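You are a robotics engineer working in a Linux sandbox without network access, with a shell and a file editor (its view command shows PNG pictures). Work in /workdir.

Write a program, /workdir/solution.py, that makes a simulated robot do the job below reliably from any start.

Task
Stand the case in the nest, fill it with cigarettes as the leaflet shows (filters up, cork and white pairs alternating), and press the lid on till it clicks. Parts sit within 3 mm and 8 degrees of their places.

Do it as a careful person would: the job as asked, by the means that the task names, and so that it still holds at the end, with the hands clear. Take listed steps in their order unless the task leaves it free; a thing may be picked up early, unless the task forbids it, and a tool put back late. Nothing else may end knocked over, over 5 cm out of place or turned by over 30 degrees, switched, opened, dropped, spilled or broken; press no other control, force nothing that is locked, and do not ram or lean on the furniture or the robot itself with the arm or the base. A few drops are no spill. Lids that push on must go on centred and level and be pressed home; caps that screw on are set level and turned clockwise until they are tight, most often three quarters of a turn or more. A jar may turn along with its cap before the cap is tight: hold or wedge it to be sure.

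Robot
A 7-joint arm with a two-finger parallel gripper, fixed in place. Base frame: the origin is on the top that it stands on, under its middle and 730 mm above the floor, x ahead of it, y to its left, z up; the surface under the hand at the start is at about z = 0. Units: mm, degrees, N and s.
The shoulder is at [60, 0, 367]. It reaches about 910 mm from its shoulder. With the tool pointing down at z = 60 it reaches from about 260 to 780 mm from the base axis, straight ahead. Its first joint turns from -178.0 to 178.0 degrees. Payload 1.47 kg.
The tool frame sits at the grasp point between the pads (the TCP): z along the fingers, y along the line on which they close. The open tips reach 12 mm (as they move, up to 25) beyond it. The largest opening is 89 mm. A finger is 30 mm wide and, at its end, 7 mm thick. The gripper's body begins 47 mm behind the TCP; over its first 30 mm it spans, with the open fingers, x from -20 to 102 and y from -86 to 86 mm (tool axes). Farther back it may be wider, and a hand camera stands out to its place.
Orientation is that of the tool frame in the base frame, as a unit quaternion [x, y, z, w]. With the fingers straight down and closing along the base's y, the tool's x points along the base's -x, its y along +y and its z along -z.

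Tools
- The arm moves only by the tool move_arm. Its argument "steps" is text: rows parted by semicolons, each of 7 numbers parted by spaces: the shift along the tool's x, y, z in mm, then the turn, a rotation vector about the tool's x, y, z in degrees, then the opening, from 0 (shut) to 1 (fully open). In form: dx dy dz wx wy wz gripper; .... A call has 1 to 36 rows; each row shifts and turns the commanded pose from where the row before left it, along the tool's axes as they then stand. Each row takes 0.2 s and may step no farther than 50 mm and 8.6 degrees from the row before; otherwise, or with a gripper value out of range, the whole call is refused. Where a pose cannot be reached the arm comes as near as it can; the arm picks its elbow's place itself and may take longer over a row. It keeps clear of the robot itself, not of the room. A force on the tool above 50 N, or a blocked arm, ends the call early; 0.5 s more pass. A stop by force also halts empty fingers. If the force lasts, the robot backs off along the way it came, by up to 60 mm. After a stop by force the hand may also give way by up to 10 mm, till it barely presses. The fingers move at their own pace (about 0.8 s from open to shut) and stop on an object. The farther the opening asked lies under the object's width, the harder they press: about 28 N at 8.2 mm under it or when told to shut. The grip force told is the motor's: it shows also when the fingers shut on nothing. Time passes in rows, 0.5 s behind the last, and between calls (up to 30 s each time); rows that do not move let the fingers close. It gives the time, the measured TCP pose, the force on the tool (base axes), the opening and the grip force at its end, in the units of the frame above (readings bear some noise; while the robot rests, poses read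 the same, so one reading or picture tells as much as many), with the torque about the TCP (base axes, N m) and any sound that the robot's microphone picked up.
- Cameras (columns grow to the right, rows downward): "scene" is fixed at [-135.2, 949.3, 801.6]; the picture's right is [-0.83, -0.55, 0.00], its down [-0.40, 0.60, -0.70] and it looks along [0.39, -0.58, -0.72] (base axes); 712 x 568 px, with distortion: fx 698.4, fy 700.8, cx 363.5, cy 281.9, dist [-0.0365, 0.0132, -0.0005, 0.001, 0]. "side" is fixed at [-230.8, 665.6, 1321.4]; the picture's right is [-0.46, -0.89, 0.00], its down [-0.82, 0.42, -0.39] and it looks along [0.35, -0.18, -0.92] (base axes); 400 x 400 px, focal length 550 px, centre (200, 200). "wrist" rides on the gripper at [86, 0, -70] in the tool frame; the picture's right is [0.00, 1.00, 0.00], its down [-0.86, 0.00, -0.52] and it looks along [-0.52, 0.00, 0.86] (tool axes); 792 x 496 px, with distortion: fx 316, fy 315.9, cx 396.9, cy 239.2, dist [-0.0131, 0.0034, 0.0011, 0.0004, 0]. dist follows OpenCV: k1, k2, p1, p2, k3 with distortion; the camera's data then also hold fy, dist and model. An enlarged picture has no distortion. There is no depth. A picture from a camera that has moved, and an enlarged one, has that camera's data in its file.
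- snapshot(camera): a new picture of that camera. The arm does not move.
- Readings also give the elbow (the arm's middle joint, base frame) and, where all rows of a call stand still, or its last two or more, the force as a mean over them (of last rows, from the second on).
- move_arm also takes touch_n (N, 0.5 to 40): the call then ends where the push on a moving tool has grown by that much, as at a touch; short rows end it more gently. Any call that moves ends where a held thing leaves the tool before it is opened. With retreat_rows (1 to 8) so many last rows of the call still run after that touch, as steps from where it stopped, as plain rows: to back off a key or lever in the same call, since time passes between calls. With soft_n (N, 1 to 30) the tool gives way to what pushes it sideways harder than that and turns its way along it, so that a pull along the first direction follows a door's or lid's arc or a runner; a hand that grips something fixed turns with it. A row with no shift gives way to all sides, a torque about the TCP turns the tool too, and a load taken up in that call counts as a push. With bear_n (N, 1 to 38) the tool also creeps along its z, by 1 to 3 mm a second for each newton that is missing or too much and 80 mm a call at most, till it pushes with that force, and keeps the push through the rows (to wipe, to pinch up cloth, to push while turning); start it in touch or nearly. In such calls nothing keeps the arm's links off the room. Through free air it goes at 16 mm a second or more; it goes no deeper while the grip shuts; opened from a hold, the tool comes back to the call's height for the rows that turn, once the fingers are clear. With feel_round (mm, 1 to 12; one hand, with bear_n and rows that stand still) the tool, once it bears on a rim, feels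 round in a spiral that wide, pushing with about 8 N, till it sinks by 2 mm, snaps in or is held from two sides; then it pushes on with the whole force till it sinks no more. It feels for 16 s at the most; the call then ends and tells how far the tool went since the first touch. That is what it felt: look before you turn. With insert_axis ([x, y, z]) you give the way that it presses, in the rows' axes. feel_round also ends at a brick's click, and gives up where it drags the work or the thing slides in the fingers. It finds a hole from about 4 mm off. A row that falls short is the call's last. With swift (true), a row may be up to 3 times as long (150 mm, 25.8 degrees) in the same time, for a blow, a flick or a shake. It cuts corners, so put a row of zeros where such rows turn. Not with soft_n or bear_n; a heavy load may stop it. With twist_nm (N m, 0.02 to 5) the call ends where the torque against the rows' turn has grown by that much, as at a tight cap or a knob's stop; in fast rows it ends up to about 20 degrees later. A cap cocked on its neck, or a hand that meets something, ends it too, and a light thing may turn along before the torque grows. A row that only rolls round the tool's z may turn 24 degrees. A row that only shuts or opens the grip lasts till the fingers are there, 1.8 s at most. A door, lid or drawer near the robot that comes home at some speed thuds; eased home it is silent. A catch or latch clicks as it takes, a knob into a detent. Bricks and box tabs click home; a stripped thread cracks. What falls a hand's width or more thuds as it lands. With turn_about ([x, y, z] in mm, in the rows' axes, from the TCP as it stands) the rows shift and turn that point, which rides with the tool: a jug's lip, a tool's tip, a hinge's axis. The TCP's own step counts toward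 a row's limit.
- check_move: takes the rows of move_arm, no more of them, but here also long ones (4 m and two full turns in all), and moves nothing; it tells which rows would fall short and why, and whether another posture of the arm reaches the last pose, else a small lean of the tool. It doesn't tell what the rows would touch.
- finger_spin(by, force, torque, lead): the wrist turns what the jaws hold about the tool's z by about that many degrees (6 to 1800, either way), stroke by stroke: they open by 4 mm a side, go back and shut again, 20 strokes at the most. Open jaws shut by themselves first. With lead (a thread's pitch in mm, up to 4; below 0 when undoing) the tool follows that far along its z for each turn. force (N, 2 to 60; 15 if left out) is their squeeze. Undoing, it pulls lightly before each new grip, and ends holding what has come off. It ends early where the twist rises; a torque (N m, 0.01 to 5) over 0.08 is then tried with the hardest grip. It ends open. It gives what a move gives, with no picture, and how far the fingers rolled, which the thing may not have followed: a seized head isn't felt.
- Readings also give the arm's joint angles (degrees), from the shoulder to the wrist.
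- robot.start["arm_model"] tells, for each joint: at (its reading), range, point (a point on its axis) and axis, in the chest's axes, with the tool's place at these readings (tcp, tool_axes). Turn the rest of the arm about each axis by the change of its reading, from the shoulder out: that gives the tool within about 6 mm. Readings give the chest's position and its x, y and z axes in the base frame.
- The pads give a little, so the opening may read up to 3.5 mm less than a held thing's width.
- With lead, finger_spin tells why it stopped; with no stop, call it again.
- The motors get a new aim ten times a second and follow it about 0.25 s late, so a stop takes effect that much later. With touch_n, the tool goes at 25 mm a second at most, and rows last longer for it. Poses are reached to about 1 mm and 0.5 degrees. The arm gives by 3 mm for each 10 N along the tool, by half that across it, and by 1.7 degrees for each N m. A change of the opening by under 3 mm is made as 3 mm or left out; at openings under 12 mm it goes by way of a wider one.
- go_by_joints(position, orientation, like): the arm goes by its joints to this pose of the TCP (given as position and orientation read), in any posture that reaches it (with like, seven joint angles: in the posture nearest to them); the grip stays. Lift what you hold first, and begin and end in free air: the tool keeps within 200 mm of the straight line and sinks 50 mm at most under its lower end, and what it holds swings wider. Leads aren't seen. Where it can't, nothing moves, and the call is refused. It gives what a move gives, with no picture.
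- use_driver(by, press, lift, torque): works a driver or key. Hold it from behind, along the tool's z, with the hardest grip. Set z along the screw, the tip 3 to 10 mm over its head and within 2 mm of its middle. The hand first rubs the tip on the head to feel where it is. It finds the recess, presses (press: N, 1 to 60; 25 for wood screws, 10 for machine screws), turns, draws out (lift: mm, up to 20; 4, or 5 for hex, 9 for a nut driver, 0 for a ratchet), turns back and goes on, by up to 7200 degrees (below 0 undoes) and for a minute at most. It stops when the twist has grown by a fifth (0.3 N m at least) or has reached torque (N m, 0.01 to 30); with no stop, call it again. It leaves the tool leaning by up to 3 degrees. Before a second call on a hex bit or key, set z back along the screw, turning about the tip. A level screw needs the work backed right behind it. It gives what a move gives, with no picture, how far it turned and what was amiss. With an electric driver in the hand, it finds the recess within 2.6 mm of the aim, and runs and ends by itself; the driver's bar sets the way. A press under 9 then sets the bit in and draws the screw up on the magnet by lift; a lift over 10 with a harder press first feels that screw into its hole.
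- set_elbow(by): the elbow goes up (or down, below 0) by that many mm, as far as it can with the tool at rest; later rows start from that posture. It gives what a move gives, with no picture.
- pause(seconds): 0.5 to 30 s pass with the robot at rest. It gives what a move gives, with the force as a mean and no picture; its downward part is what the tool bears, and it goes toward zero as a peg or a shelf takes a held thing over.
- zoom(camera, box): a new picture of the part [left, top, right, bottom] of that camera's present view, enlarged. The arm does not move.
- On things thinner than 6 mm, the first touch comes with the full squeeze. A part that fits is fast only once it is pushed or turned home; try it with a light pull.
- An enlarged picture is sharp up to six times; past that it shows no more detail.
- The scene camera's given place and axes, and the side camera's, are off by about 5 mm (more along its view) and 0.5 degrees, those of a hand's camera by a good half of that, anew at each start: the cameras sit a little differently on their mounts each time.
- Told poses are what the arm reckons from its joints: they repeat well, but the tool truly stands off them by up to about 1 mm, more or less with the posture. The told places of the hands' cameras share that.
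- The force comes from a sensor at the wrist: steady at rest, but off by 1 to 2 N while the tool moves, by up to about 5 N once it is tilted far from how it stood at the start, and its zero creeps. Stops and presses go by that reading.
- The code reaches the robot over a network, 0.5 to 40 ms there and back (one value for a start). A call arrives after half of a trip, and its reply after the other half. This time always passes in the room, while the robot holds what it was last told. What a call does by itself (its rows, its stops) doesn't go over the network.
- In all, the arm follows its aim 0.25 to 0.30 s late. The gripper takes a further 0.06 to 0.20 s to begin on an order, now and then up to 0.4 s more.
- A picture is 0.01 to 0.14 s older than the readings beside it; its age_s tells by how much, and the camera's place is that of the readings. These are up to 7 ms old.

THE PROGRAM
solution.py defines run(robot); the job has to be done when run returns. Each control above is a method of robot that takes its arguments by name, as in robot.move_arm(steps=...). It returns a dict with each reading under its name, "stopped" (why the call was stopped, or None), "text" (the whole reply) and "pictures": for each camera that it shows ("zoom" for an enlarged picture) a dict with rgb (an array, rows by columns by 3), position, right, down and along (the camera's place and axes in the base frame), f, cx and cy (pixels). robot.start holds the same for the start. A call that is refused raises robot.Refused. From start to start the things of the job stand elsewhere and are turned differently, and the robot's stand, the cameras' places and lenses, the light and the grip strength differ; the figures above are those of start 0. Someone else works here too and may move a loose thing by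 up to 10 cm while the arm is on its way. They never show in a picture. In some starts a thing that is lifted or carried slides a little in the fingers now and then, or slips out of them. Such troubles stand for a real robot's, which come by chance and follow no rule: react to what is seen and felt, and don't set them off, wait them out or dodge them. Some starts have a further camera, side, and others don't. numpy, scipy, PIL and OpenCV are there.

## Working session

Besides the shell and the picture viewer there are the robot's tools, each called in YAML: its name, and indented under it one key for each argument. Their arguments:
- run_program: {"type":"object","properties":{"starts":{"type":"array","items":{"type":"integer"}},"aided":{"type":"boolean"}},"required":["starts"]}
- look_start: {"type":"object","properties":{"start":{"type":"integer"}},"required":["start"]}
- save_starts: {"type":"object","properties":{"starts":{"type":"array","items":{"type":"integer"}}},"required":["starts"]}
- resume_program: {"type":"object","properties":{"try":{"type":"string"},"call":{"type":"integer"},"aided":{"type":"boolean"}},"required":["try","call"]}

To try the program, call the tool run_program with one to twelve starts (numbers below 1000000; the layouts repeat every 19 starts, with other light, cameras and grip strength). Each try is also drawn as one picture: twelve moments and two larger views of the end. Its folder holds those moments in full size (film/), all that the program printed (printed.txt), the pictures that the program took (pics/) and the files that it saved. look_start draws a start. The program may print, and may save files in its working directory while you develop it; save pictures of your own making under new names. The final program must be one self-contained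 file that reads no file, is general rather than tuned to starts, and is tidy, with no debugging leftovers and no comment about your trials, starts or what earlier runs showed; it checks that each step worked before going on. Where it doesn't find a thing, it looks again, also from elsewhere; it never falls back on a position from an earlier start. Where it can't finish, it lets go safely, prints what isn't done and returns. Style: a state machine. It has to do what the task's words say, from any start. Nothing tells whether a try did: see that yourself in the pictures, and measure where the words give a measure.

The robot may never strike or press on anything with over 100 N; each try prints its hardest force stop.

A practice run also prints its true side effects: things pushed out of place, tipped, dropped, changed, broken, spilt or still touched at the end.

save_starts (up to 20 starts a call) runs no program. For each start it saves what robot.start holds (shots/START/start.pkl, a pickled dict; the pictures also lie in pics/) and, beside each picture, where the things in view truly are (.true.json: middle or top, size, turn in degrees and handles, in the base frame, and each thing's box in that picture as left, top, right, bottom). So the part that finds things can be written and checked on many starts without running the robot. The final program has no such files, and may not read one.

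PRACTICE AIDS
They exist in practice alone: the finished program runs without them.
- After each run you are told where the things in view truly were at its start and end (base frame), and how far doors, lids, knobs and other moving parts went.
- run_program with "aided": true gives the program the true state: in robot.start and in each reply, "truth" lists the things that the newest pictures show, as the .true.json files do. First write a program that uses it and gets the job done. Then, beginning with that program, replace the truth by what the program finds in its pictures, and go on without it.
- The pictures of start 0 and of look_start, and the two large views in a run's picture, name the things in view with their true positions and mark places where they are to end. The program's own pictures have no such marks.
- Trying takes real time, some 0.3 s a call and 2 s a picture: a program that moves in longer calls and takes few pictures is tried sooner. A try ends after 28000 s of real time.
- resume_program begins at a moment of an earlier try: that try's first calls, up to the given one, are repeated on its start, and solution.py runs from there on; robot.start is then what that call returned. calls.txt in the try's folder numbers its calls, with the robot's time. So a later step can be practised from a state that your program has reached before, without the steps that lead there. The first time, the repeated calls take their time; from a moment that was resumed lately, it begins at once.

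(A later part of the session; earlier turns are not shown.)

```bash
cd /workdir/dev; cat p1_geometry.py p2_arm.py p3_shapes.py
```

```text
"""Stand a cigarette case in its nest, fill it as the leaflet shows and press the lid on.

Lengths are in mm, angles in degrees and forces in N. A pose is a 4 x 4 matrix in the base frame.
"""
import copy
import functools
import itertools

import cv2
import numpy as np
from scipy.spatial.transform import Rotation


class Setback(Exception):
    """A step did not work; the job looks again and tries anew."""


class Dropped(Setback):
    """The thing in the fingers is gone."""


# ---------------------------------------------------------------- geometry

UP = np.array([0.0, 0.0, 1.0])


def turn(vector):
    return cv2.Rodrigues(np.radians(np.asarray(vector, float)))[0]


def turn_vector(matrix):
    return Rotation.from_matrix(matrix).as_rotvec(degrees=True)


def turn_onto(a, b):
    """The shortest turn that takes direction a to direction b."""
    axis = np.cross(a, b)
    sine = np.linalg.norm(axis)
    return turn(axis / max(sine, 1e-9) * np.degrees(np.arctan2(sine, a @ b)))


def pose(axes=np.eye(3), place=(0, 0, 0)):
    result = np.eye(4)
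    result[:3, :3], result[:3, 3] = axes, place
    return result


def flat_pose(x, y, z, yaw):
    return pose(turn([0, 0, yaw]), (x, y, z))


def shifted(frame, by):
    return pose(frame[:3, :3], frame[:3, 3] + by)


def inverse(frame):
    return pose(frame[:3, :3].T, -frame[:3, :3].T @ frame[:3, 3])


def carry(frame, points):
    return np.asarray(points, float) @ frame[:3, :3].T + frame[:3, 3]


def nudged(frame, step):
    """The pose moved by step: a shift and a turn, both along its own axes."""
    return frame @ pose(turn(step[3:]), step[:3])


def raised(frame, by):
    return shifted(frame, UP * by)


def backed(tool, by):
    return shifted(tool, -tool[:3, 2] * by)


def gap(a, b):
    """The distance and the angle between two poses."""
    return np.linalg.norm(a[:3, 3] - b[:3, 3]), np.linalg.norm(turn_vector(a[:3, :3].T @ b[:3, :3]))


def wrap(angle):
    return (angle + 180) % 360 - 180


def bearing(vector):
    return np.degrees(np.arctan2(vector[1], vector[0]))


def level(angle):
    return np.array([np.cos(np.radians(angle)), np.sin(np.radians(angle)), 0.0])


def tilt(frame):
    return np.degrees(np.arccos(np.clip(frame[2, 2], -1, 1)))


def hand_axes(heading, pitch=0.0):
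    """Tool axes with the camera on the side of heading; a positive pitch raises the camera."""
    return turn([0, 0, heading]) @ np.diag([1.0, -1, -1]) @ turn([0, pitch, 0])


def between(start, goal, share):
    twist = turn_vector(start[:3, :3].T @ goal[:3, :3])
    return pose(start[:3, :3] @ turn(twist * share), start[:3, 3] + (goal[:3, 3] - start[:3, 3]) * share)


def line(start, goal, step=40.0, step_angle=7.5):
    """Poses along the straight way from start (left out) to goal."""
    distance, angle = gap(start, goal)
    count = int(max(1, np.ceil(distance / step), np.ceil(angle / step_angle)))
    return [between(start, goal, share) for share in np.arange(1, count + 1) / count]


class Box:
    """A block between two corners, given in a frame of its own."""

    def __init__(self, low, high, frame=np.eye(4)):
        low, high = np.array(low, float), np.array(high, float)
        self.low, self.high = np.minimum(low, high), np.maximum(low, high)
        self.frame, self.back = frame, inverse(frame)
        self.half, self.middle = (self.high - self.low) / 2, (self.high + self.low) / 2

    def at(self, frame):
        return Box(self.low, self.high, frame @ self.frame)

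    def grown(self, by):
        return Box(self.low - by, self.high + by, self.frame)

    def bounds(self):
        """The lowest and the highest corner of the upright block that just holds it."""
        middle, half = carry(self.frame, self.middle), np.abs(self.frame[:3, :3]) @ self.half
        return middle - half, middle + half

    def corners(self):
        return carry(self.frame, list(itertools.product(*zip(self.low, self.high))))

    def distance(self, points):
        """How far the points are from the block; below zero inside it."""
        out = np.abs(carry(self.back, points) - self.middle) - self.half
        return np.linalg.norm(np.maximum(out, 0), axis=-1) + np.minimum(out.max(-1), 0)

    def hides(self, eye, points, slack=0.0):
        """Whether the block, shrunk by slack, lies between the eye and each point."""
        origin = carry(self.back, eye)
        rays = carry(self.back, points) - origin
        rays[np.abs(rays) < 1e-9] = 1e-9
        a, b = (self.low + slack - origin) / rays, (self.high - slack - origin) / rays
        enter, leave = np.minimum(a, b).max(-1), np.maximum(a, b).min(-1)
        return (enter < leave) & (enter < 1) & (leave > 0)

    def faces(self, spacing):
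        """For each face: points spread over it, its normal and the area that a point stands for."""
        counts = np.maximum(1, np.round(2 * self.half / spacing)).astype(int)
        for axis, side in itertools.product(range(3), (-1, 1)):
            ticks = [self.low[k] + 2 * self.half[k] * (np.arange(counts[k]) + 0.5) / counts[k] for k in range(3)]
            ticks[axis] = [self.middle[axis] + side * self.half[axis]]
            points = carry(self.frame, list(itertools.product(*ticks)))
            yield points, self.frame[:3, axis] * side, 4 * np.delete(self.half, axis).prod() / len(points)

    def skin(self, spacing):
        """Points all over the block's surface, its edges included."""
        counts = np.ceil(2 * self.half / spacing).astype(int) + 1
        grid = np.stack(np.meshgrid(*map(np.linspace, self.low, self.high, counts)), -1).reshape(-1, 3)
        return carry(self.frame, grid[((grid == self.low) | (grid == self.high)).any(1)])


def block(x, y, z_low, z_high, at=(0, 0)):
    """An upright block of x by y about the point at."""
    return Box((at[0] - x / 2, at[1] - y / 2, z_low), (at[0] + x / 2, at[1] + y / 2, z_high))


# ---------------------------------------------------------------- the robot

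FULL_OPENING = 88.9
CAMERA_MOUNT = pose(np.array([[0, 1, 0], [-0.8566, 0, -0.516], [-0.516, 0, 0.8566]]).T, (86.3, 0, -70.2))
ROBOT_STAND = [Box((-135, -152, 0), (158, 215, 101)), block(70, 70, 100, 1200, at=(-96, 160))]
HAND_BODY = [Box((-21, -52, -78), (21, 52, -47)), Box((-30, -52, -110), (30, 52, -78)),
             Box((-39, -56, -175), (39, 56, -110)), Box((-56, -18, -135), (-30, 18, -80)),
             Box((70, -20, -97), (104, 20, -56)), Box((30, -10, -130), (75, 10, -80))]
EASY_LOW = np.array([-170, -110, -170, 33, -115, 10, -168])
EASY_HIGH = np.array([170, 112, 170, 177, 115, 150, 168])


def finger_reach(opening):
    """How far the finger tips stand beyond the TCP; the fingers swing on links."""
    return np.sqrt(55.0 ** 2 - (opening / 2 - 9) ** 2) - 29.9


def finger_boxes(opening):
    pad, tip = opening / 2, finger_reach(opening)
    parts = [(15, 0, 7, 18, 0), (15, 0, 14, 40, 18), (16, 0, 27, 52, 38), (12, -12, 42, 85, 52)]
    return [Box((-x, side * (pad + inner), tip - back), (x, side * (pad + outer), tip - front))
            for x, inner, outer, back, front in parts for side in (-1, 1)]


def hand_boxes(opening):
    return finger_boxes(opening) + HAND_BODY


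def skin_balls(boxes, spacing, radius):
    """Rows of x, y, z and a radius: balls that cover the blocks' surfaces."""
    points = np.vstack([box.skin(spacing) for box in boxes])
    return np.c_[points, np.full(len(points), radius)]


def carry_balls(frame, balls):
    return np.c_[carry(frame, balls[:, :3]), balls[:, 3]]


@functools.cache
def hand_balls(opening):
    return np.vstack([skin_balls(finger_boxes(opening), 7, 0), skin_balls(HAND_BODY, 12, 5)])


class Kinematics:
    """The arm as robot.start describes it, for trying out motions before they are made."""

    def __init__(self, start):
        model = start["arm_model"]
        chest = np.array(start["chest position"])
        self.rest = np.array(model["at"])
        self.points, self.axes = np.array(model["point"]) + chest, np.array(model["axis"])
        self.tool = pose(Rotation.from_matrix(np.array(model["tool_axes"]).T).as_matrix(), model["tcp"] + chest)
        self.shoulder = self.points[0]

    def forward(self, joints):
        """The tool's pose, and a point on each joint's axis with that axis."""
        axes, place = np.eye(3), np.zeros(3)
        points, directions = np.zeros((7, 3)), np.zeros((7, 3))
        for k, angle in enumerate(joints - self.rest):
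            points[k], directions[k] = axes @ self.points[k] + place, axes @ self.axes[k]
            axes = axes @ turn(self.axes[k] * angle)
            place = points[k] - axes @ self.points[k]
        return pose(axes, place) @ self.tool, points, directions

    def solve(self, goal, joints, rounds=8):
        """Joint angles for the pose that are near the given ones; None where the arm is not at ease."""
        for _ in range(rounds):
            tool, points, axes = self.forward(joints)
            error = np.r_[(goal[:3, 3] - tool[:3, 3]) / 300, cv2.Rodrigues(goal[:3, :3] @ tool[:3, :3].T)[0][:, 0]]
            if np.linalg.norm(error) < 0.003:
                return joints if ((joints > EASY_LOW) & (joints < EASY_HIGH)).all() else None
            jacobian = np.vstack([np.cross(axes, tool[:3, 3] - points).T / 300, axes.T])
            step = jacobian.T @ np.linalg.solve(jacobian @ jacobian.T + 1e-4 * np.eye(6), error)
            joints = joints + np.degrees(step) * min(1, 0.35 / np.abs(step).max())
        return None

    def plain_posture(self, goal):
        """Joint angles for the pose with the elbow up, or None."""
        azimuth = bearing(goal[:3, 3] - self.shoulder)
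        roll = wrap(azimuth - bearing(np.cross(UP, goal[:3, 1])))
        return self.solve(goal, np.array([azimuth, 15, 0, 115, 0, 50, roll]), rounds=25)

    def links(self, joints):
        """Balls that cover the elbow, the forearm and the wrist."""
        tool, points, axes = self.forward(joints)
        forearm = points[4] - np.linspace(0, 340, 9)[:, None] * axes[4]
        wrist = carry(tool, [(0, 0, -190), (0, 0, -225), (0, 0, -260)])
        return np.c_[np.vstack([points[3], forearm, wrist]), np.r_[75, 66, 66, np.full(7, 56), 44, 50, 50]]

    def swing(self, start, goal):
        """Poses that go round the shoulder from start to goal and keep the last joint off its stop."""
        def polar(frame):
            out = frame[:3, 3] - self.shoulder
            axes = turn([0, 0, -bearing(out)]) @ frame[:3, :3]
            lean = turn_onto(-UP, axes[:, 2])
            return np.r_[bearing(out), np.hypot(*out[:2]), frame[2, 3], bearing(lean.T @ axes[:, 0]), turn_vector(lean)]

        def part_way(s):
            azimuth, radius, height, heading, *lean = a + (b - a) * s
            place = np.r_[self.shoulder[:2], height] + level(azimuth) * radius
            return pose(turn([0, 0, azimuth]) @ turn(lean) @ hand_axes(heading), place)

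        a, b = polar(start), polar(goal)
        steps = np.array([gap(part_way(s), part_way(s + 0.125)) for s in np.arange(8) / 8]).max(0) * 8
        count = int(max(1, np.ceil(steps[0] / 40), np.ceil(steps[1] / 7.5)))
        return [part_way(s) for s in np.arange(1, count + 1) / count]


class Arm:
    """Moves the tool along lists of poses and keeps the newest readings."""

    def __init__(self, robot):
        self.robot = robot
        self.kinematics = Kinematics(robot.start)
        self.clicks = 0
        self.holding = False
        self.read(robot.start)
        self.aim, self.opening = self.tool, min(self.width, FULL_OPENING)

    def read(self, reply):
        self.tool = pose(Rotation.from_quat(reply["orientation"]).as_matrix(), reply["position"])
        self.joints = np.array(reply["joint angles"])
        self.force = np.array(reply["contact_force"])
        self.width = reply["width"]
        self.clicks += "click" in reply["text"]
        self.stopped = reply["stopped"]

    def rows(self, start, poses):
        rows = []
        for before, after in zip([start] + poses, poses):
            step = inverse(before) @ after
            numbers = [*step[:3, 3], *turn_vector(step[:3, :3]), min(1, self.opening / FULL_OPENING)]
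            rows.append(" ".join(f"{number:.4f}" for number in numbers))
        return "; ".join(rows)

    def follow(self, poses, **options):
        """Go through the poses; False where the robot stopped early.

        The rows count from the commanded pose, which is not told. aim estimates it: a reading in free air
        scatters round it, and after a stop it lies where the tool got."""
        held = self.width
        for first in range(0, len(poses), 36):
            part = poses[first:first + 36]
            self.read(self.robot.move_arm(steps=self.rows(self.aim, part), **options))
            distance, angle = gap(self.tool, part[-1])
            stopped = self.stopped or distance > 15 or angle > 4
            if stopped or (np.linalg.norm(self.force) < 5 and (distance > 2.5 or angle > 1)):
                self.aim = self.tool
            else:
                self.aim = between(part[-1], self.tool, 0.3 * (np.linalg.norm(self.force) < 5))
            if self.holding and self.width < held - 2:
                self.holding = False
                raise Dropped("the thing slipped out of the fingers")
            if stopped:
                return False
        return True

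    def move(self, goal, step=25.0, **options):
        """Take the tool straight to the goal; False where it was stopped."""
        return self.follow(line(self.aim, goal, step), **options)

    def slide(self, by, step=25.0, **options):
        return self.move(shifted(self.aim, by), step, **options)

    def open_to(self, opening):
        self.holding = False
        self.opening = opening
        self.follow([self.aim])

    def grip(self, width, squeeze):
        """Shut the fingers on a thing of that width; False where they found something else."""
        self.open_to(width - squeeze)
        self.holding = -min(3.5, squeeze - 1) < self.width - width < 1.5
        return self.holding

    def rest(self, seconds=0.5):
        self.read(self.robot.pause(seconds=seconds))

    def untwist(self, goal):
        """Go to a pose in free air by the joints, so as to end with the elbow up."""
        like = self.kinematics.plain_posture(goal)
        self.read(self.robot.go_by_joints(position=goal[:3, 3].tolist(), like=like.tolist(),
                                          orientation=Rotation.from_matrix(goal[:3, :3]).as_quat().tolist()))
        self.aim = self.tool


# ---------------------------------------------------------------- the things

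CIGARETTE_LENGTH, CIGARETTE_WIDTH, FILTER_LENGTH = 100.0, 8.0, 30.0
CELL_PITCH, CELL_MOUTH = 12.6, 11.3
CASE_WIDTH, CASE_DEPTH, CASE_SHOULDER, CASE_HEIGHT, CASE_FLOOR = 72.5, 34.8, 60.0, 72.0, 4.0
LID_HEIGHT = 48.0
NEST_FLOOR, NEST_HEIGHT = 14.0, 36.0
BOARD_TOP, RACK_TOP = 11.0, 46.0
HALF_TURN = flat_pose(0, 0, 0, 180)


def rectangle(x, y, z, at=(0, 0)):
    corners = [(at[0] + i * x / 2, at[1] + j * y / 2, z) for i, j in ((-1, -1), (1, -1), (1, 1), (-1, 1))]
    return list(zip(corners, corners[1:] + corners[:1]))


def posts(x, y, z_low, z_high):
    return [((i * x / 2, j * y / 2, z_low), (i * x / 2, j * y / 2, z_high)) for i in (-1, 1) for j in (-1, 1)]


class Grasp:
    """A way to hold a thing: the tool's axes and the middle of the finger tips, in the thing's frame."""

    def __init__(self, axes, tips, width, merit):
        self.tool = pose(axes, tips - axes[:, 2] * finger_reach(width))
        self.width, self.opening, self.merit = width, min(width + 16, FULL_OPENING), merit


def points_along(edges):
    """Rows of a point and a direction, spread along straight edges."""
    rows = []
    for a, b in np.array(edges, float):
        length = np.linalg.norm(b - a)
        rows += [np.r_[a + (b - a) / length * along, (b - a) / length]
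                 for along in np.linspace(1.8, length - 1.8, max(2, int(length / 2.5)))]
    return np.array(rows).reshape(-1, 6)


class Shape:
    """What a thing looks like: solid blocks, painted patches and sharp edges, all in its own frame."""

    rests = [np.eye(4)]
    floors = (0, 0)
    telltale = None

    def __init__(self, name, solids, spacing, edges=(), mark=None):
        self.name = name
        self.boxes = [box for box, _ in solids]
        self.corners = np.vstack([box.corners() for box in self.boxes])
        self.middle = (self.corners.min(0) + self.corners.max(0)) / 2
        self.radius = np.linalg.norm(self.corners - self.middle, axis=1).max()
        self.patches = {}
        for box, paint in solids:
            for points, normal, area in box.faces(spacing):
                bare = np.min([other.distance(points + normal * 0.5) for other in self.boxes], axis=0) > 0
                for point in points[bare]:
                    self.add_patch(point, normal * area, mark(point, normal, paint) if mark else paint)
        self.sharp_edges = self.all_edges = points_along(edges)

    def add_patch(self, point, facing, paint):
        """A spot of paint; facing is its normal times its weight."""
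        if paint:
            self.patches.setdefault(paint, []).append(np.r_[point, facing])

    def add_apron(self, x, y, spacing, paint):
        """Expect that paint on the table along a rectangle round the thing."""
        for a, b in np.array(rectangle(x, y, 0)):
            for point in np.linspace(a, b, int(np.linalg.norm(b - a) / spacing), endpoint=False):
                self.add_patch(point, UP * spacing ** 2, paint)

    def solids(self, frame):
        return [box.at(frame) for box in self.boxes]

    def outline(self, eye, rough):
        """Points on the edges, and the edges' directions there; rounded edges serve for a rough fit only."""
        return np.hsplit(self.all_edges if rough else self.sharp_edges, 2)

    def centre(self, frame):
        return carry(frame, self.middle)

    def resting(self, rest, x, y, yaw, floor=0.0):
        """The pose in which it lies on the floor in the way of rest, with its middle over x, y."""
        frame = flat_pose(0, 0, 0, yaw) @ rest
        return shifted(frame, np.r_[[x, y] - self.centre(frame)[:2], floor - carry(frame, self.corners)[:, 2].min()])


class Packet(Shape):
    """The case or its lid. The frame is in the middle of the lower end, with x along the width."""

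    rests = [np.eye(4), pose(turn([90, 0, 0])), pose(turn([0, 90, 0])), pose(turn([180, 0, 0]))]
    floors = (0, BOARD_TOP + 1)
    telltale = ("navy or gold", 35, 55)
    twins = [np.eye(4), HALF_TURN]
    squeeze = 9

    def grasps(self):
        """The ways to take it by two opposite faces of its blue part."""
        body, grasps = self.boxes[0], []
        for axis, side, angle, depth in itertools.product(range(3), (-1, 1), range(0, 360, 15), (17, 25, 32)):
            across = np.eye(3)[axis] * side
            ahead = turn(across * angle) @ np.eye(3)[axis - 1]
            tips = body.middle + ahead * (depth - (body.half / np.maximum(np.abs(ahead), 1e-6)).min())
            tips[axis], width = self.middle[axis], np.ptp(self.corners[:, axis])
            merit = (2, 0, -6)[axis] - abs(depth - 25) / 5
            grasps.append(Grasp(np.c_[np.cross(across, ahead), across, ahead], tips, width, merit))
        return grasps


class Cigarette(Shape):
    """Its frame is at the lit end, with z towards the filter."""

    rests = [pose(turn([90, 0, 0]))]
    floors = (0, NEST_FLOOR)
    telltale = ("paper stick", 8, 40)
    twins = [flat_pose(0, 0, 0, angle) for angle in range(0, 360, 15)]
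    squeeze = 3

    def __init__(self, kind):
        joint = CIGARETTE_LENGTH - FILTER_LENGTH
        solids = [(block(7, 7, 0, joint), "paper"), (block(7, 7, joint, CIGARETTE_LENGTH), FILTER_PAINT[kind])]
        super().__init__(kind + " cigarette", solids, 5, mark=lambda point, normal, paint: None if normal[2] else paint)
        self.kind = kind

    def grasps(self):
        """The ways to take it by its filter: from the end, or from the side with a corner of the fingers."""
        grasps = []
        for twin in self.twins:
            for pitch in (0, 10, 20, 30, 45, -15, -30):
                grasps.append(Grasp(twin[:3, :3] @ hand_axes(0, pitch), UP * (CIGARETTE_LENGTH - 18), CIGARETTE_WIDTH, 0))
            for pitch, beyond in itertools.product((35, 45, 55, 90), (3.2, 1.7)):
                axes = twin[:3, :3] @ hand_axes(0, pitch)
                corner = carry(twin, (beyond, 0, CIGARETTE_LENGTH - 12))
                grasps.append(Grasp(axes, corner - 15 * axes[:, 0], CIGARETTE_WIDTH, 2 * beyond - 14))
        return grasps

    def squared(self, frame):
        """The same pose, rolled so that its y axis is level."""
        return pose(turn([0, 0, bearing(frame[:3, 2])]) @ turn([0, tilt(frame), 0]), frame[:3, 3])

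    def outline(self, eye, rough):
        radius, ahead = CIGARETTE_WIDTH / 2, bearing(eye)
        spread = np.degrees(np.arccos(min(1, radius / np.hypot(*eye[:2]))))
        points = [level(ahead + side * spread) * radius + UP * z for side in (-1, 1) for z in np.arange(2, 99, 2.5)]
        directions = [UP] * len(points)
        for z in (0, CIGARETTE_LENGTH - FILTER_LENGTH, CIGARETTE_LENGTH):
            end_seen = (z == 0 and eye[2] < 0) or (z == CIGARETTE_LENGTH and eye[2] > z)
            for angle in ahead + np.linspace(-55, 55, 9) + 180 * end_seen:
                points.append(level(angle) * radius + UP * z)
                directions.append(level(angle + 90))
        return np.array(points), np.array(directions)


def cell_place(column, row):
    """Where a cell lies in the case's frame; columns run from -2 to 2, rows are -1 and 1."""
    return np.array([column * CELL_PITCH, row * CELL_PITCH / 2, 0.0])


def make_case():
    def mark(point, normal, paint):
        label = paint == "blue" and abs(normal[1]) > 0.5 and abs(point[0]) < 29 and 16 < point[2] < 37
        return "label" if label else paint

    edges = rectangle(CASE_WIDTH, CASE_DEPTH, 0) + rectangle(CASE_WIDTH, CASE_DEPTH, CASE_SHOULDER)
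    edges += posts(CASE_WIDTH, CASE_DEPTH, 0, CASE_SHOULDER) + rectangle(66.1, 28.2, CASE_SHOULDER)
    edges += posts(66.1, 28.2, CASE_SHOULDER, 69) + rectangle(64.2, 26.3, CASE_HEIGHT)
    for column, row in itertools.product(range(-2, 3), (-1, 1)):
        edges += rectangle(CELL_MOUTH, CELL_MOUTH, CASE_HEIGHT, cell_place(column, row))
    solids = [(block(CASE_WIDTH, CASE_DEPTH, 0, CASE_SHOULDER), "blue"), (block(66, 28, CASE_SHOULDER, CASE_HEIGHT), "gold")]
    return Packet("case", solids, 6, edges, mark)


def make_lid():
    def mark(point, normal, paint):
        if abs(normal[1]) > 0.5 and abs(point[0]) < 29 and 29 < point[2] < 38:
            return "print"
        if abs(normal[1]) > 0.5 and abs(point[0]) < 5 and 7 < point[2] < 21:
            return None
        return "hollow" if normal[2] < -0.5 else paint

    edges = rectangle(CASE_WIDTH, CASE_DEPTH, 0) + rectangle(CASE_WIDTH, CASE_DEPTH, LID_HEIGHT)
    edges += posts(CASE_WIDTH, CASE_DEPTH, 0, LID_HEIGHT)
    lid = Packet("lid", [(block(CASE_WIDTH, CASE_DEPTH, 0, LID_HEIGHT), "blue")], 6, edges, mark)
    for side, x, z in itertools.product((-1, 1), (-2, 2), (11, 14, 17)):
        lid.add_patch((x, side * CASE_DEPTH / 2, z), (0, side * 70, 0), "gold")
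    return lid


def make_nest():
    edges = rectangle(90.7, 53, NEST_HEIGHT) + rectangle(79.3, 41.4, NEST_HEIGHT)
    nest = Shape("nest", [(block(140, 96, 0, 12), "grey"), (block(90.7, 53, 12, NEST_HEIGHT), "grey")], 9, edges)
    nest.all_edges = points_along(edges + rectangle(139.4, 95.4, 11.5))
    nest.telltale = ("grey", 20, 100)
    nest.add_apron(175, 131, 12, "table")
    return nest


def make_stand(kind):
    rows, places = {"cork": ((-40, 40), (-55, 0, 55)), "white": ((40,), (-75, -25, 25, 75))}[kind]
    solids = [(block(210, 160, 0, BOARD_TOP), "wood")]
    solids += [(block(places[-1] * 2 + 40, 24, BOARD_TOP, RACK_TOP, (0, row)), "wood") for row in rows]
    stand = Shape(kind + " stand", solids, 14)
    stand.add_apron(245, 195, 16, "table")
    stand.slots = [flat_pose(x, y, BOARD_TOP, 0) for y in rows for x in places]
    for slot, z, angle in itertools.product(stand.slots, range(44, 100, 8), (0, 90, 180, 270)):
        paint = FILTER_PAINT[kind] if z > CIGARETTE_LENGTH - FILTER_LENGTH else "paper"
        stand.add_patch(carry(slot, UP * z), level(angle) * 250, paint + " stick")
    return stand


def make_leaflet():
    """Its frame is at the middle of the lower edge, with y towards the back."""
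    sheet = pose(turn([-27.3, 0, 0]))
    leaflet = Shape("leaflet", [(Box((-210, 0, 0), (210, 5, 298), sheet), None), (Box((-210, 0, 0), (210, 190, 5)), None)], 200)
    for x, z in itertools.product(np.arange(-222, 223, 12), np.arange(-18, 320, 12)):
        edge = min(210 - abs(x), z, 298 - z)
        if z > 0 and abs(edge) < 19:
            leaflet.add_patch(carry(sheet, (x, 0, z)), -sheet[:3, 1] * 144, "paper" if edge > 0 else "not paper")
        elif z < 0:
            leaflet.add_patch((x, z, 0), UP * 144, "table")
        elif x % 36 == 6 and z % 36 == 6:
            leaflet.add_patch(carry(sheet, (x, 0, z)), -sheet[:3, 1] * 400, "paper")
    return leaflet


FILTER_PAINT = {"cork": "cork", "white": "paper"}
CASE, LID, NEST, LEAFLET = make_case(), make_lid(), make_nest(), make_leaflet()
STANDS = {kind: make_stand(kind) for kind in FILTER_PAINT}
CIGARETTES = {kind: Cigarette(kind) for kind in FILTER_PAINT}
```

```bash
cd /workdir/dev; cat p4_vision.py p5_bench.py
```

```text
# ---------------------------------------------------------------- seeing

# Doubts: how far a pose may be off, in shifts along x, y, z and in turns about them.
ON_THE_TABLE = (5, 5, 0.2, 0.1, 0.1, 3)
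IN_THE_NEST = (1, 1, 0.3, 0.3, 0.3, 0.7)
FIXED = (0.01,) * 6
IN_THE_FINGERS = (1.5, 0.4, 3, 0.4, 4, 0.4)

def ramp(values, zero, one):
    return np.clip((values - zero) / (one - zero), 0, 1)


def log_colours(rgb):
    """Per pixel: redness, blueness and brightness, on a logarithmic scale."""
    red, green, blue = cv2.split(np.log(cv2.GaussianBlur(rgb.astype(np.float32), (0, 0), 0.8) + 2))
    return np.dstack([red - green, blue - green, green])


def table_colour(views):
    """The colour of the green table top as one camera shows it; all paints are judged against it."""
    colours = np.vstack([log_colours(view.rgb)[::4, ::4].reshape(-1, 3) for view in views])
    colours = colours[colours[:, 2] > 3.8]
    greenness = colours[:, 0] + colours[:, 1]
    return np.median(colours[(greenness < np.percentile(greenness, 12) + 0.08) & (colours[:, 0] < -0.05)], axis=0)


class Camera:
    """What has been learnt about a camera: its colour cast, and how far it sits off its told place."""

    def __init__(self):
        self.table = np.array([-0.2, -0.13, 4.8])
        self.offset = np.eye(4)
        self.doubt = (4, 4, 7, 0.5, 0.5, 0.5)


class View:
    """One picture, free of distortion, with the blocks that stand in front of the things in it."""

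    def __init__(self, picture, camera, blinds=()):
        self.camera, self.blinds = camera, list(blinds)
        axes = np.array([picture["right"], picture["down"], picture["along"]]).T
        self.told = pose(Rotation.from_matrix(axes).as_matrix(), picture["position"])
        self.focal, self.centre = picture["f"], np.array([picture["cx"], picture["cy"]])
        self.rgb = picture["rgb"]
        if picture.get("dist") is not None:
            def lens(fy):
                return np.array([[self.focal, 0, self.centre[0]], [0, fy, self.centre[1]], [0, 0, 1]])
            self.rgb = cv2.undistort(self.rgb, lens(picture["fy"]), np.array(picture["dist"], float), None, lens(self.focal))
        self.size = np.array(self.rgb.shape[1::-1])
        self.smooth = np.sqrt(cv2.GaussianBlur(self.rgb.astype(np.float32), (0, 0), 0.9))
        self.paints = {}

    @property
    def frame(self):
        return self.told @ self.camera.offset

    def project(self, points, frame=None):
        seen = carry(inverse(self.frame if frame is None else frame), points)
        return seen[..., :2] / np.maximum(seen[..., 2:], 1) * self.focal + self.centre

    def rays(self, pixels):
        flat = (np.asarray(pixels, float) - self.centre) / self.focal
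        return np.concatenate([flat, np.ones_like(flat[..., :1])], -1) @ self.frame[:3, :3].T

    def shows(self, points, margin=3, blinds=()):
        pixels = self.project(points)
        seen = ((pixels > margin) & (pixels < self.size - margin)).all(-1)
        for box in [*self.blinds, *blinds]:
            seen &= ~box.hides(self.frame[:3, 3], points)
        return seen

    def cover(self, boxes):
        """A mask of the pixels that the blocks take up."""
        mask = np.zeros(self.rgb.shape[:2], np.uint8)
        for box in boxes:
            skin = box.skin(box.half.max() / 3)
            skin = skin[carry(inverse(self.frame), skin)[:, 2] > 15]
            if len(skin):
                cv2.fillConvexPoly(mask, cv2.convexHull(self.project(skin).round().astype(np.int32)), 1)
        return mask > 0

    def without(self, boxes):
        """The same view with more blocks blanked out."""
        view = copy.copy(self)
        view.blinds, view.paints = self.blinds + boxes, {}
        return view

    def paint(self, name):
        """Per pixel, from -1 to 1: how much it speaks for that paint; 0 where nothing can be told."""
        if not self.paints:
            self.paints = paint_maps(log_colours(self.rgb) - self.camera.table - (0.2, 0.13, 0))
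            known = ~self.cover(self.blinds)
            known[[0, -1]] = known[:, [0, -1]] = False
            self.paints = {key: (value * known).astype(np.float32) for key, value in self.paints.items()}
        return self.paints[name]

    def sample(self, name, pixels):
        spots = np.clip(pixels + 0.5, 0, self.size - 1).astype(np.intp)
        return self.paint(name)[spots[..., 1], spots[..., 0]]


def paint_maps(colours):
    """The evidence for each paint, from colours in which white paper has no redness and no blueness."""
    red, blue, light = cv2.split(colours.astype(np.float32))
    neutral = ramp(np.hypot(red, blue - 0.02), 0.15, 0.09)
    table = ramp(np.hypot(red + 0.2, (blue + 0.13) * 1.1), 0.16, 0.09)
    paper = neutral * ramp(light, 0.1, 0.35)
    grey = ramp(np.hypot(red + 0.01, blue - 0.05), 0.13, 0.08) * ramp(light, -1.4, -0.9) * ramp(light, 0.75, 0.5)
    warm = ramp(blue, -0.12, -0.2) * ramp(red, -0.06, 0.02)
    gold = warm * ramp(red + 0.42 * blue, 0.02, -0.02) * ramp(blue, -0.2, -0.28)
    cork = ramp(red, 0.27, 0.36) * ramp(blue, -0.35, -0.5) * (1 - gold)
    wood = warm * ramp(red, 0.08, 0.14) * (1 - gold) * (1 - cork)
    bluish = ramp(blue, 0.08, 0.17) * ramp(red, 0.0, -0.06)
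    cloth = bluish * ramp(blue + 1.2 * red, 0.03, -0.03) * ramp(blue, 0.47, 0.38) * ramp(light, -0.75, -0.45)
    navy = bluish * (1 - cloth)
    sheen = ramp(blue, -0.16, -0.06) * (1 - table) * (1 - cloth)
    dark = ramp(light, -0.9, -1.4)
    stick = neutral * ramp(light, -0.35, -0.05)
    return {"table": 2 * table - 1 + dark * (1 - table), "wood": 2 * wood - 1, "cloth": cloth,
            "grey": 2 * grey - 1, "paper": 2 * stick - 1, "not paper": 1 - 2 * paper,
            "gold": 3 * gold - 1.5 + 0.7 * wood, "cork": 2 * cork - 1 + 0.6 * wood,
            "paper stick": stick, "cork stick": cork,
            "blue": np.maximum(2 * navy + 0.6 * cloth, np.maximum(1.3 * sheen, 0.9 * dark)) - 1,
            "navy or gold": 2 * np.maximum(navy, gold) - 1,
            "hollow": np.maximum(2 * navy, 1.3 * dark) - 1,
            "label": 2 * np.maximum(neutral, 0.45 * (1 - table)) - 1, "print": 2 * np.maximum(navy, 0.7 * sheen) - 1}


def paint_score(shape, frames, views):
    """For each pose: the area over which the views show the shape's paints, less that where they don't."""
    frames = np.asarray(frames, np.float32)
    total = np.zeros(len(frames))
    for view in views:
        seen = inverse(view.frame).astype(np.float32) @ frames
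        axes, place = seen[:, :3, :3].transpose(0, 2, 1), seen[:, None, :3, 3]
        for paint, patches in shape.patches.items():
            patches = np.asarray(patches, np.float32)
            points = patches[:, :3] @ axes + place
            area = -np.einsum("npk,npk->np", patches[:, 3:] @ axes, points) / np.linalg.norm(points, axis=-1)
            pixels = points[..., :2] / np.maximum(points[..., 2:], 1) * view.focal + view.centre
            total += (np.maximum(area, 0) * view.sample(paint, pixels)).sum(1)
    return total / len(views)


def paint_match(shape, frame, views, others=()):
    """The share of the shape, as the views would show it, that has the right paint: from -1 to 1."""
    score = area = 0.0
    for view, (paint, patches) in itertools.product(views, shape.patches.items()):
        patches = np.array(patches)
        points = carry(frame, patches[:, :3])
        rays = view.frame[:3, 3] - points
        facing = (patches[:, 3:] @ frame[:3, :3].T * rays).sum(1) / np.linalg.norm(rays, axis=1)
        weights = np.maximum(facing, 0) * view.shows(points, blinds=others)
        score, area = score + weights @ view.sample(paint, view.project(points)), area + weights.sum()
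    return score / max(area, 300.0)


def polish(shape, frame, views, spread, floors=None, rounds=9, count=90):
    """Improve a pose by its paints. spread is the doubt in x, y, z and in the turns about them.

    With floors (lowest, highest), the thing's lowest corner is kept between these heights."""
    random = np.random.default_rng(0)
    spread = np.array(spread, float)
    for _ in range(rounds):
        steps = random.normal(size=(count, 6)) * spread
        steps[0] = 0
        frames = varied(shape, frame, steps, floors)
        scores = paint_score(shape, frames, views)
        best = steps[np.argsort(-scores)[:count // 8]]
        frame = varied(shape, frame, best.mean(0, keepdims=True), floors)[0]
        spread = 0.55 * spread + 0.45 * np.sqrt((best ** 2).mean(0)) * 0.8
    return frame, paint_score(shape, [frame], views)[0]


def varied(shape, frame, steps, floors):
    """Poses that differ from the given one by shifts and by turns about the shape's middle."""
    frames = np.tile(np.eye(4), (len(steps), 1, 1))
    frames[:, :3, :3] = Rotation.from_rotvec(steps[:, 3:], degrees=True).as_matrix() @ frame[:3, :3]
    frames[:, :3, 3] = shape.centre(frame) + steps[:, :3] - frames[:, :3, :3] @ shape.middle
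    if floors:
        lowest = (frames[:, 2, :3] @ shape.corners.T).min(1) + frames[:, 2, 3]
        frames[:, 2, 3] += np.clip(lowest, *floors) - lowest
    return frames


def likely_places(views, paint, height, size, area, count, blinds=()):
    """The spots on the table where most of a paint is seen at that height; area is (x, y, reach)."""
    ticks = np.arange(-area[2], area[2] + 1, 5.0)
    grid = np.stack(np.meshgrid(ticks + area[0], ticks + area[1], [height], indexing="ij"), -1)[:, :, 0]
    evidence = witnesses = 0
    for view in views:
        shown = view.shows(grid, blinds=blinds)
        evidence, witnesses = evidence + shown * np.maximum(view.sample(paint, view.project(grid)), -0.3), witnesses + shown
    window = (int(size / 5) | 1,) * 2
    seen = cv2.blur(np.maximum(evidence, 0) / (witnesses + 1), window)
    contrast = seen - 0.5 * cv2.blur(seen, (2 * window[0] + 1,) * 2)
    contrast[(np.hypot(grid[..., 0], grid[..., 1]) > 1000) | (ROBOT_STAND[0].distance(grid) < 0)] = 0
    places = []
    while len(places) < count and contrast.max() > 0.004:
        places.append(grid[np.unravel_index(contrast.argmax(), contrast.shape)][:2])
        contrast[np.linalg.norm(grid[..., :2] - places[-1], axis=-1) < 0.7 * size] = 0
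    return places


def search(shape, views, places, stride, floors=(0, 0), rests=None, keep=4):
    """Poses of the shape near the places that fit the paints, best first, each with its score."""
    loose = floors[1] > floors[0]
    shifts = stride * np.array(list(itertools.product((-1, 0, 1), (-1, 0, 1), (0,))))
    starts = []
    for place, rest in itertools.product(places, rests or shape.rests):
        turned = [shape.resting(rest, *place, yaw, np.mean(floors)) for yaw in range(0, 360, 15)]
        frames = [shifted(frame, shift) for frame in turned for shift in shifts]
        scores = paint_score(shape, frames, views).reshape(2, -1)
        starts += [(half.max(), frames[k * len(half) + half.argmax()]) for k, half in enumerate(scores)]
    spread = np.array([0.7 * stride, 0.7 * stride, 4 * loose, 5 * loose, 5 * loose, 8])
    starts.sort(key=lambda start: -start[0])
    found = [polish(shape, frame, views, spread, floors) for _, frame in starts[:2 * keep]]
    return sorted(found, key=lambda result: -result[1])[:keep]


def match_edges(shape, frame, view, hunt, reach, others=()):
    """Pair the visible points of the shape's outline with edges in the picture.

    The outline as a whole may lie up to hunt mm off, and each point up to reach mm more. Gives the points,
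    their normals in the picture, the edges' places along these, and how many points were tried."""
    eye = view.frame[:3, 3]
    own, directions = shape.outline(carry(inverse(frame), eye), hunt > 0)
    points = carry(frame, own)
    scale = view.focal / np.linalg.norm(shape.centre(frame) - eye)
    hunt, reach = hunt * scale, max(2.0, reach * scale)
    seen = view.shows(points, reach + 4, others)
    for box in shape.solids(frame):
        seen &= ~box.hides(eye, points, slack=0.8)
    pixels = view.project(points)
    along = view.project(points + directions @ frame[:3, :3].T) - pixels
    seen &= np.linalg.norm(along, axis=1) > 0.2 * scale
    own, pixels, along = own[seen], pixels[seen], along[seen]
    if not len(own):
        return own, pixels, np.zeros(0), 0
    along /= np.linalg.norm(along, axis=1, keepdims=True)
    normals = along[:, ::-1] * (1, -1)
    ticks, strengths, offsets = edge_profiles(view, pixels, normals, hunt + reach)
    expected = np.zeros(len(own))
    if hunt:
        nearby = cv2.dilate(strengths, np.ones((1, 2 * int(reach) + 1)))
        nearby = cv2.GaussianBlur(nearby, (4 * int(reach) + 1, 1), reach)
        shifts = np.array([shift for shift in itertools.product(np.linspace(-hunt, hunt, 21), repeat=2)
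                           if np.hypot(*shift) <= hunt])
        columns = np.round((shifts @ normals.T - ticks[0]) * 2).astype(int)
        votes = nearby[np.arange(len(own)), columns].sum(1) * (1 - 0.15 * (shifts ** 2).sum(1) / hunt ** 2)
        expected = normals @ shifts[votes.argmax()]
    away = (ticks - expected[:, None]) / reach
    merit = strengths * np.exp(-away ** 2) * (np.abs(away) <= 1)
    found = merit.max(1) > 0
    places = (pixels * normals).sum(1) + offsets[np.arange(len(own)), merit.argmax(1)]
    return own[found], normals[found], places[found], len(own)


def edge_profiles(view, pixels, normals, span):
    """Along each normal, in steps of half a pixel: the strength of any edge there, and its exact place."""
    ticks = np.arange(-np.ceil(span) - 2, np.ceil(span) + 2.1, 0.5)
    profile = 0
    for side in (-1.5, 0, 1.5):
        spots = (pixels + normals[:, ::-1] * (side, -side))[:, None] + normals[:, None] * ticks[:, None]
        profile = profile + cv2.remap(view.smooth, spots.astype(np.float32), None, cv2.INTER_LINEAR,
                                      borderMode=cv2.BORDER_REPLICATE) / 3
    slope, ticks = np.linalg.norm(profile[:, 3:] - profile[:, :-3], axis=-1), ticks[1:-4] + 0.75
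    before, here, after = slope[:, :-2], slope[:, 1:-1], slope[:, 2:]
    peaks = (here > before) & (here >= after) & (here > 0.13)
    bend = np.minimum(before - 2 * here + after, -1e-6)
    return ticks, peaks * np.sqrt(np.minimum(here, 1.5)), ticks + 0.25 * (before - after) / bend


def edge_errors(frame, view, matches, offset):
    """In mm, how far each point of the outline lies from the edge that it was paired with."""
    own, normals, places, _ = matches
    points, eye = carry(frame, own), view.told @ offset
    depth = np.linalg.norm(points - eye[:3, 3], axis=1)
    return ((view.project(points, eye) * normals).sum(1) - places) * depth / view.focal


def least_squares(errors, doubt, tolerances, start):
    """The step that makes the errors small, outliers aside, and stays within about doubt of zero."""
    step = start.copy()
    for tolerance in tolerances:
        now = errors(step)
        jacobian = np.array([(errors(step + 0.01 * unit) - now) / 0.01 for unit in np.eye(len(step))]).T
        weights = 0.1 / (1 + (now / tolerance) ** 2) ** 2 / tolerances[-1] ** 2
        normal = jacobian.T * weights @ jacobian + np.diag(doubt ** -2)
        step -= np.linalg.solve(normal, jacobian.T * weights @ now + step / doubt ** 2)
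    return step


def fit_edges(shape, frame, views, doubt, hunt, others=(), about=None, camera=None):
    """Fit a pose that is up to hunt mm off to the edges in the views.

    doubt holds for shifts and turns of the frame about, by default upright at the shape's middle. With a camera,
    its offset is fitted too. Gives the pose and the share of the outline that lies on edges."""
    about = pose(place=shape.centre(frame)) if about is None else about
    prior, mount = inverse(about) @ frame, camera and camera.offset
    doubt = np.r_[doubt, camera.doubt if camera else []].astype(float)
    moved = np.zeros(len(doubt))

    def errors(step):
        offsets = [nudged(mount, step[6:]) if view.camera is camera else view.camera.offset for view in views]
        return np.concatenate([edge_errors(nudged(about, step[:6]) @ prior, *seen) for seen in zip(views, matches, offsets)])

    for share, reach in ((1, 0.8 + hunt / 4), (0.6, 0.8 + hunt / 6), (0.3, 0.8 + hunt / 12), (0, 0.8), (0, 0.55), (0, 0.45)):
        matches = [match_edges(shape, frame, view, hunt * share, reach, others) for view in views]
        moved = least_squares(errors, doubt, reach * 0.45 + hunt * share * np.array([1, 0.2, 0]), moved)
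        frame = nudged(about, moved[:6]) @ prior
        if camera:
            camera.offset = nudged(mount, moved[6:])
    return frame, (np.abs(errors(moved)) < 0.35).sum() / max(20, sum(match[3] for match in matches))


def identify(shape, guess, views, others=()):
    """The pose of a case or lid near the places that fits close views best, with its share of good edges."""
    frame, share = fit_edges(shape, guess, views, (3, 3, 3, 4, 4, 4), 4, others)
    fits = [(2 * share + paint_match(shape, frame, views, others), frame, share)]
    for frame, _ in search(shape, views, [shape.centre(guess)[:2]], 7, shape.floors, keep=3):
        rest = max(shape.rests, key=lambda rest: abs(rest[2, :3] @ frame[2, :3]) + 0.1 * rest[2, 2] * frame[2, 2])
        flat = pose(turn_onto(frame[:3, :3] @ rest[2, :3] * np.sign(rest[2, :3] @ frame[2, :3]), UP) @ frame[:3, :3])
        starts = [shape.resting(flat, *shape.centre(frame)[:2], 0, floor) for floor in (0, BOARD_TOP)]
        starts = [polish(shape, start, views, (3, 3, 0, 0, 0, 3), rounds=5)[0] for start in starts]
        for start in [frame] + starts:
            fitted, share = fit_edges(shape, start, views, (5, 5, 5, 8, 8, 8), 5, others)
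            fitted, share = fit_edges(shape, fitted, views, (5, 5, 5, 8, 8, 8), 2, others)
            fits.append((2 * share + paint_match(shape, fitted, views, others), fitted, share))
    return max(fits, key=lambda fit: fit[0])[1:]


# ---------------------------------------------------------------- the bench


class Thing:
    """A thing of the job, with its pose as last seen; sure is cleared when that pose is in doubt."""

    def __init__(self, shape, frame, sure=True):
        self.shape, self.frame, self.sure = shape, frame, sure

    @property
    def centre(self):
        return self.shape.centre(self.frame)

    def solids(self):
        return self.shape.solids(self.frame)


class Ground:
    """A map of the table top: how far round each spot it is bare, and how high other things are heaped."""

    def __init__(self, views, known):
        ticks = np.arange(-950, 951, 10.0)
        self.grid = np.stack(np.meshgrid(ticks, ticks, [0.0], indexing="ij"), -1)[:, :, 0]
        witnesses = votes = 0
        for view in views:
            shown = view.shows(self.grid, blinds=[box.grown(6) for box in known])
            witnesses, votes = witnesses + shown, votes + shown * (view.sample("table", view.project(self.grid)) > 0)
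        self.bare = 10 * cv2.distanceTransform(np.uint8(votes > 0), cv2.DIST_L2, 3)
        heaped = cv2.morphologyEx(np.uint8((witnesses > 0) & (votes == 0)), cv2.MORPH_OPEN, np.ones((3, 3)))
        self.heap = np.minimum(20 * cv2.distanceTransform(heaped, cv2.DIST_L2, 3), 55)

    def depth(self, points):
        """How deep the points reach into a heap."""
        cells = np.clip(np.round((points[:, :2] + 950) / 10).astype(int), 0, len(self.heap) - 1)
        return max(0, (self.heap[cells[:, 0], cells[:, 1]] - points[:, 2]).max())


class Bench:
    """All that is known about the things round the robot, and which of them is in the fingers."""

    def __init__(self):
        self.things, self.cigarettes, self.stands = [], [], []
        self.leaflet = self.nest = self.case = self.lid = self.ground = None
        self.held = self.grip = None

    def add(self, shape, frame, sure=True):
        self.things.append(Thing(shape, frame, sure))
        return self.things[-1]

    def obstacles(self, *ignored):
        standing = [thing for thing in self.things if thing is not self.held and thing not in ignored]
        return ROBOT_STAND + [box for thing in standing for box in thing.solids()]

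    def screens(self):
        """The blocks that are tall enough to hide a thing altogether."""
        return ROBOT_STAND + [box.grown(12) for box in self.leaflet.solids()]

    def suggestions(self, thing, views, area):
        """Rough poses for a thing that is sought, leaving out what is known to be something else."""
        alike = [other for other in self.things if other is not thing and other.sure and other.shape.telltale == thing.shape.telltale]
        masks = [box.grown(2) for other in alike for box in other.solids()]
        return suggest(thing.shape, [view.without(masks) for view in views], area, self.screens())

    def free_spots(self, shoulder, thing, count=3):
        """Bare places within easy reach where the thing can be set down."""
        grid = self.ground.grid.reshape(-1, 3)
        radius = np.linalg.norm(grid[:, :2] - shoulder[:2], axis=1)
        grid, radius, bare = (values[(radius > 330) & (radius < 640)] for values in (grid, radius, self.ground.bare.ravel()))
        room = np.min([box.distance(grid) for box in self.obstacles(thing)] + [bare + 10], axis=0)
        merit = np.minimum(room, 120) - 0.2 * np.abs(radius - 480) - 0.03 * np.linalg.norm(grid - self.nest.centre, axis=1)
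        merit[room < thing.shape.radius + 12] = -np.inf
        spots = []
        while len(spots) < count and merit.max() > -np.inf:
            spots.append(grid[merit.argmax()])
            merit[np.linalg.norm(grid - spots[-1], axis=1) < 80] = -np.inf
        return spots


def around(place, by):
    return [place + by * np.array(corner) for corner in itertools.product((-1, 1), repeat=2)]


def find_stands(views, area):
    """The poses of the two stands, by kind; empty where they are not both seen."""
    places = likely_places(views, "wood", 15, 150, area, 4)
    found = [[search(shape, views, around(place, 20), 14, keep=2)[0] for place in places] for shape in STANDS.values()]
    pairs = [pair for pair in itertools.product(*found) if gap(pair[0][0], pair[1][0])[0] > 150]
    best = max(pairs, key=lambda pair: pair[0][1] + pair[1][1], default=())
    stands = {kind: frame for kind, (frame, _) in zip(STANDS, best) if paint_match(STANDS[kind], frame, views) > 0.42}
    return stands if len(stands) == len(STANDS) else {}


def find_leaflet(views, area):
    places = [near for place in likely_places(views, "paper", 100, 250, area, 2) for near in around(place, 45)]
    found = [frame for frame, _ in search(LEAFLET, views, places, 28, keep=3) if paint_match(LEAFLET, frame, views) > 0.45]
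    return found[0] if found else None


def suggest(shape, views, area, blinds):
    """Rough poses of a loose thing, one for each place where the views may show it; the best come first."""
    paint, height, size = shape.telltale
    found = [search(shape, views, [place], 11, shape.floors, keep=1)[0]
             for place in likely_places(views, paint, height, size, area, 8, blinds)]
    distinct = []
    for frame, _ in sorted(found, key=lambda result: -result[1]):
        apart = all(np.linalg.norm(shape.centre(frame) - shape.centre(other)) > 25 for other in distinct)
        if apart and paint_match(shape, frame, views) > 0.15:
            distinct.append(frame)
    return distinct
```

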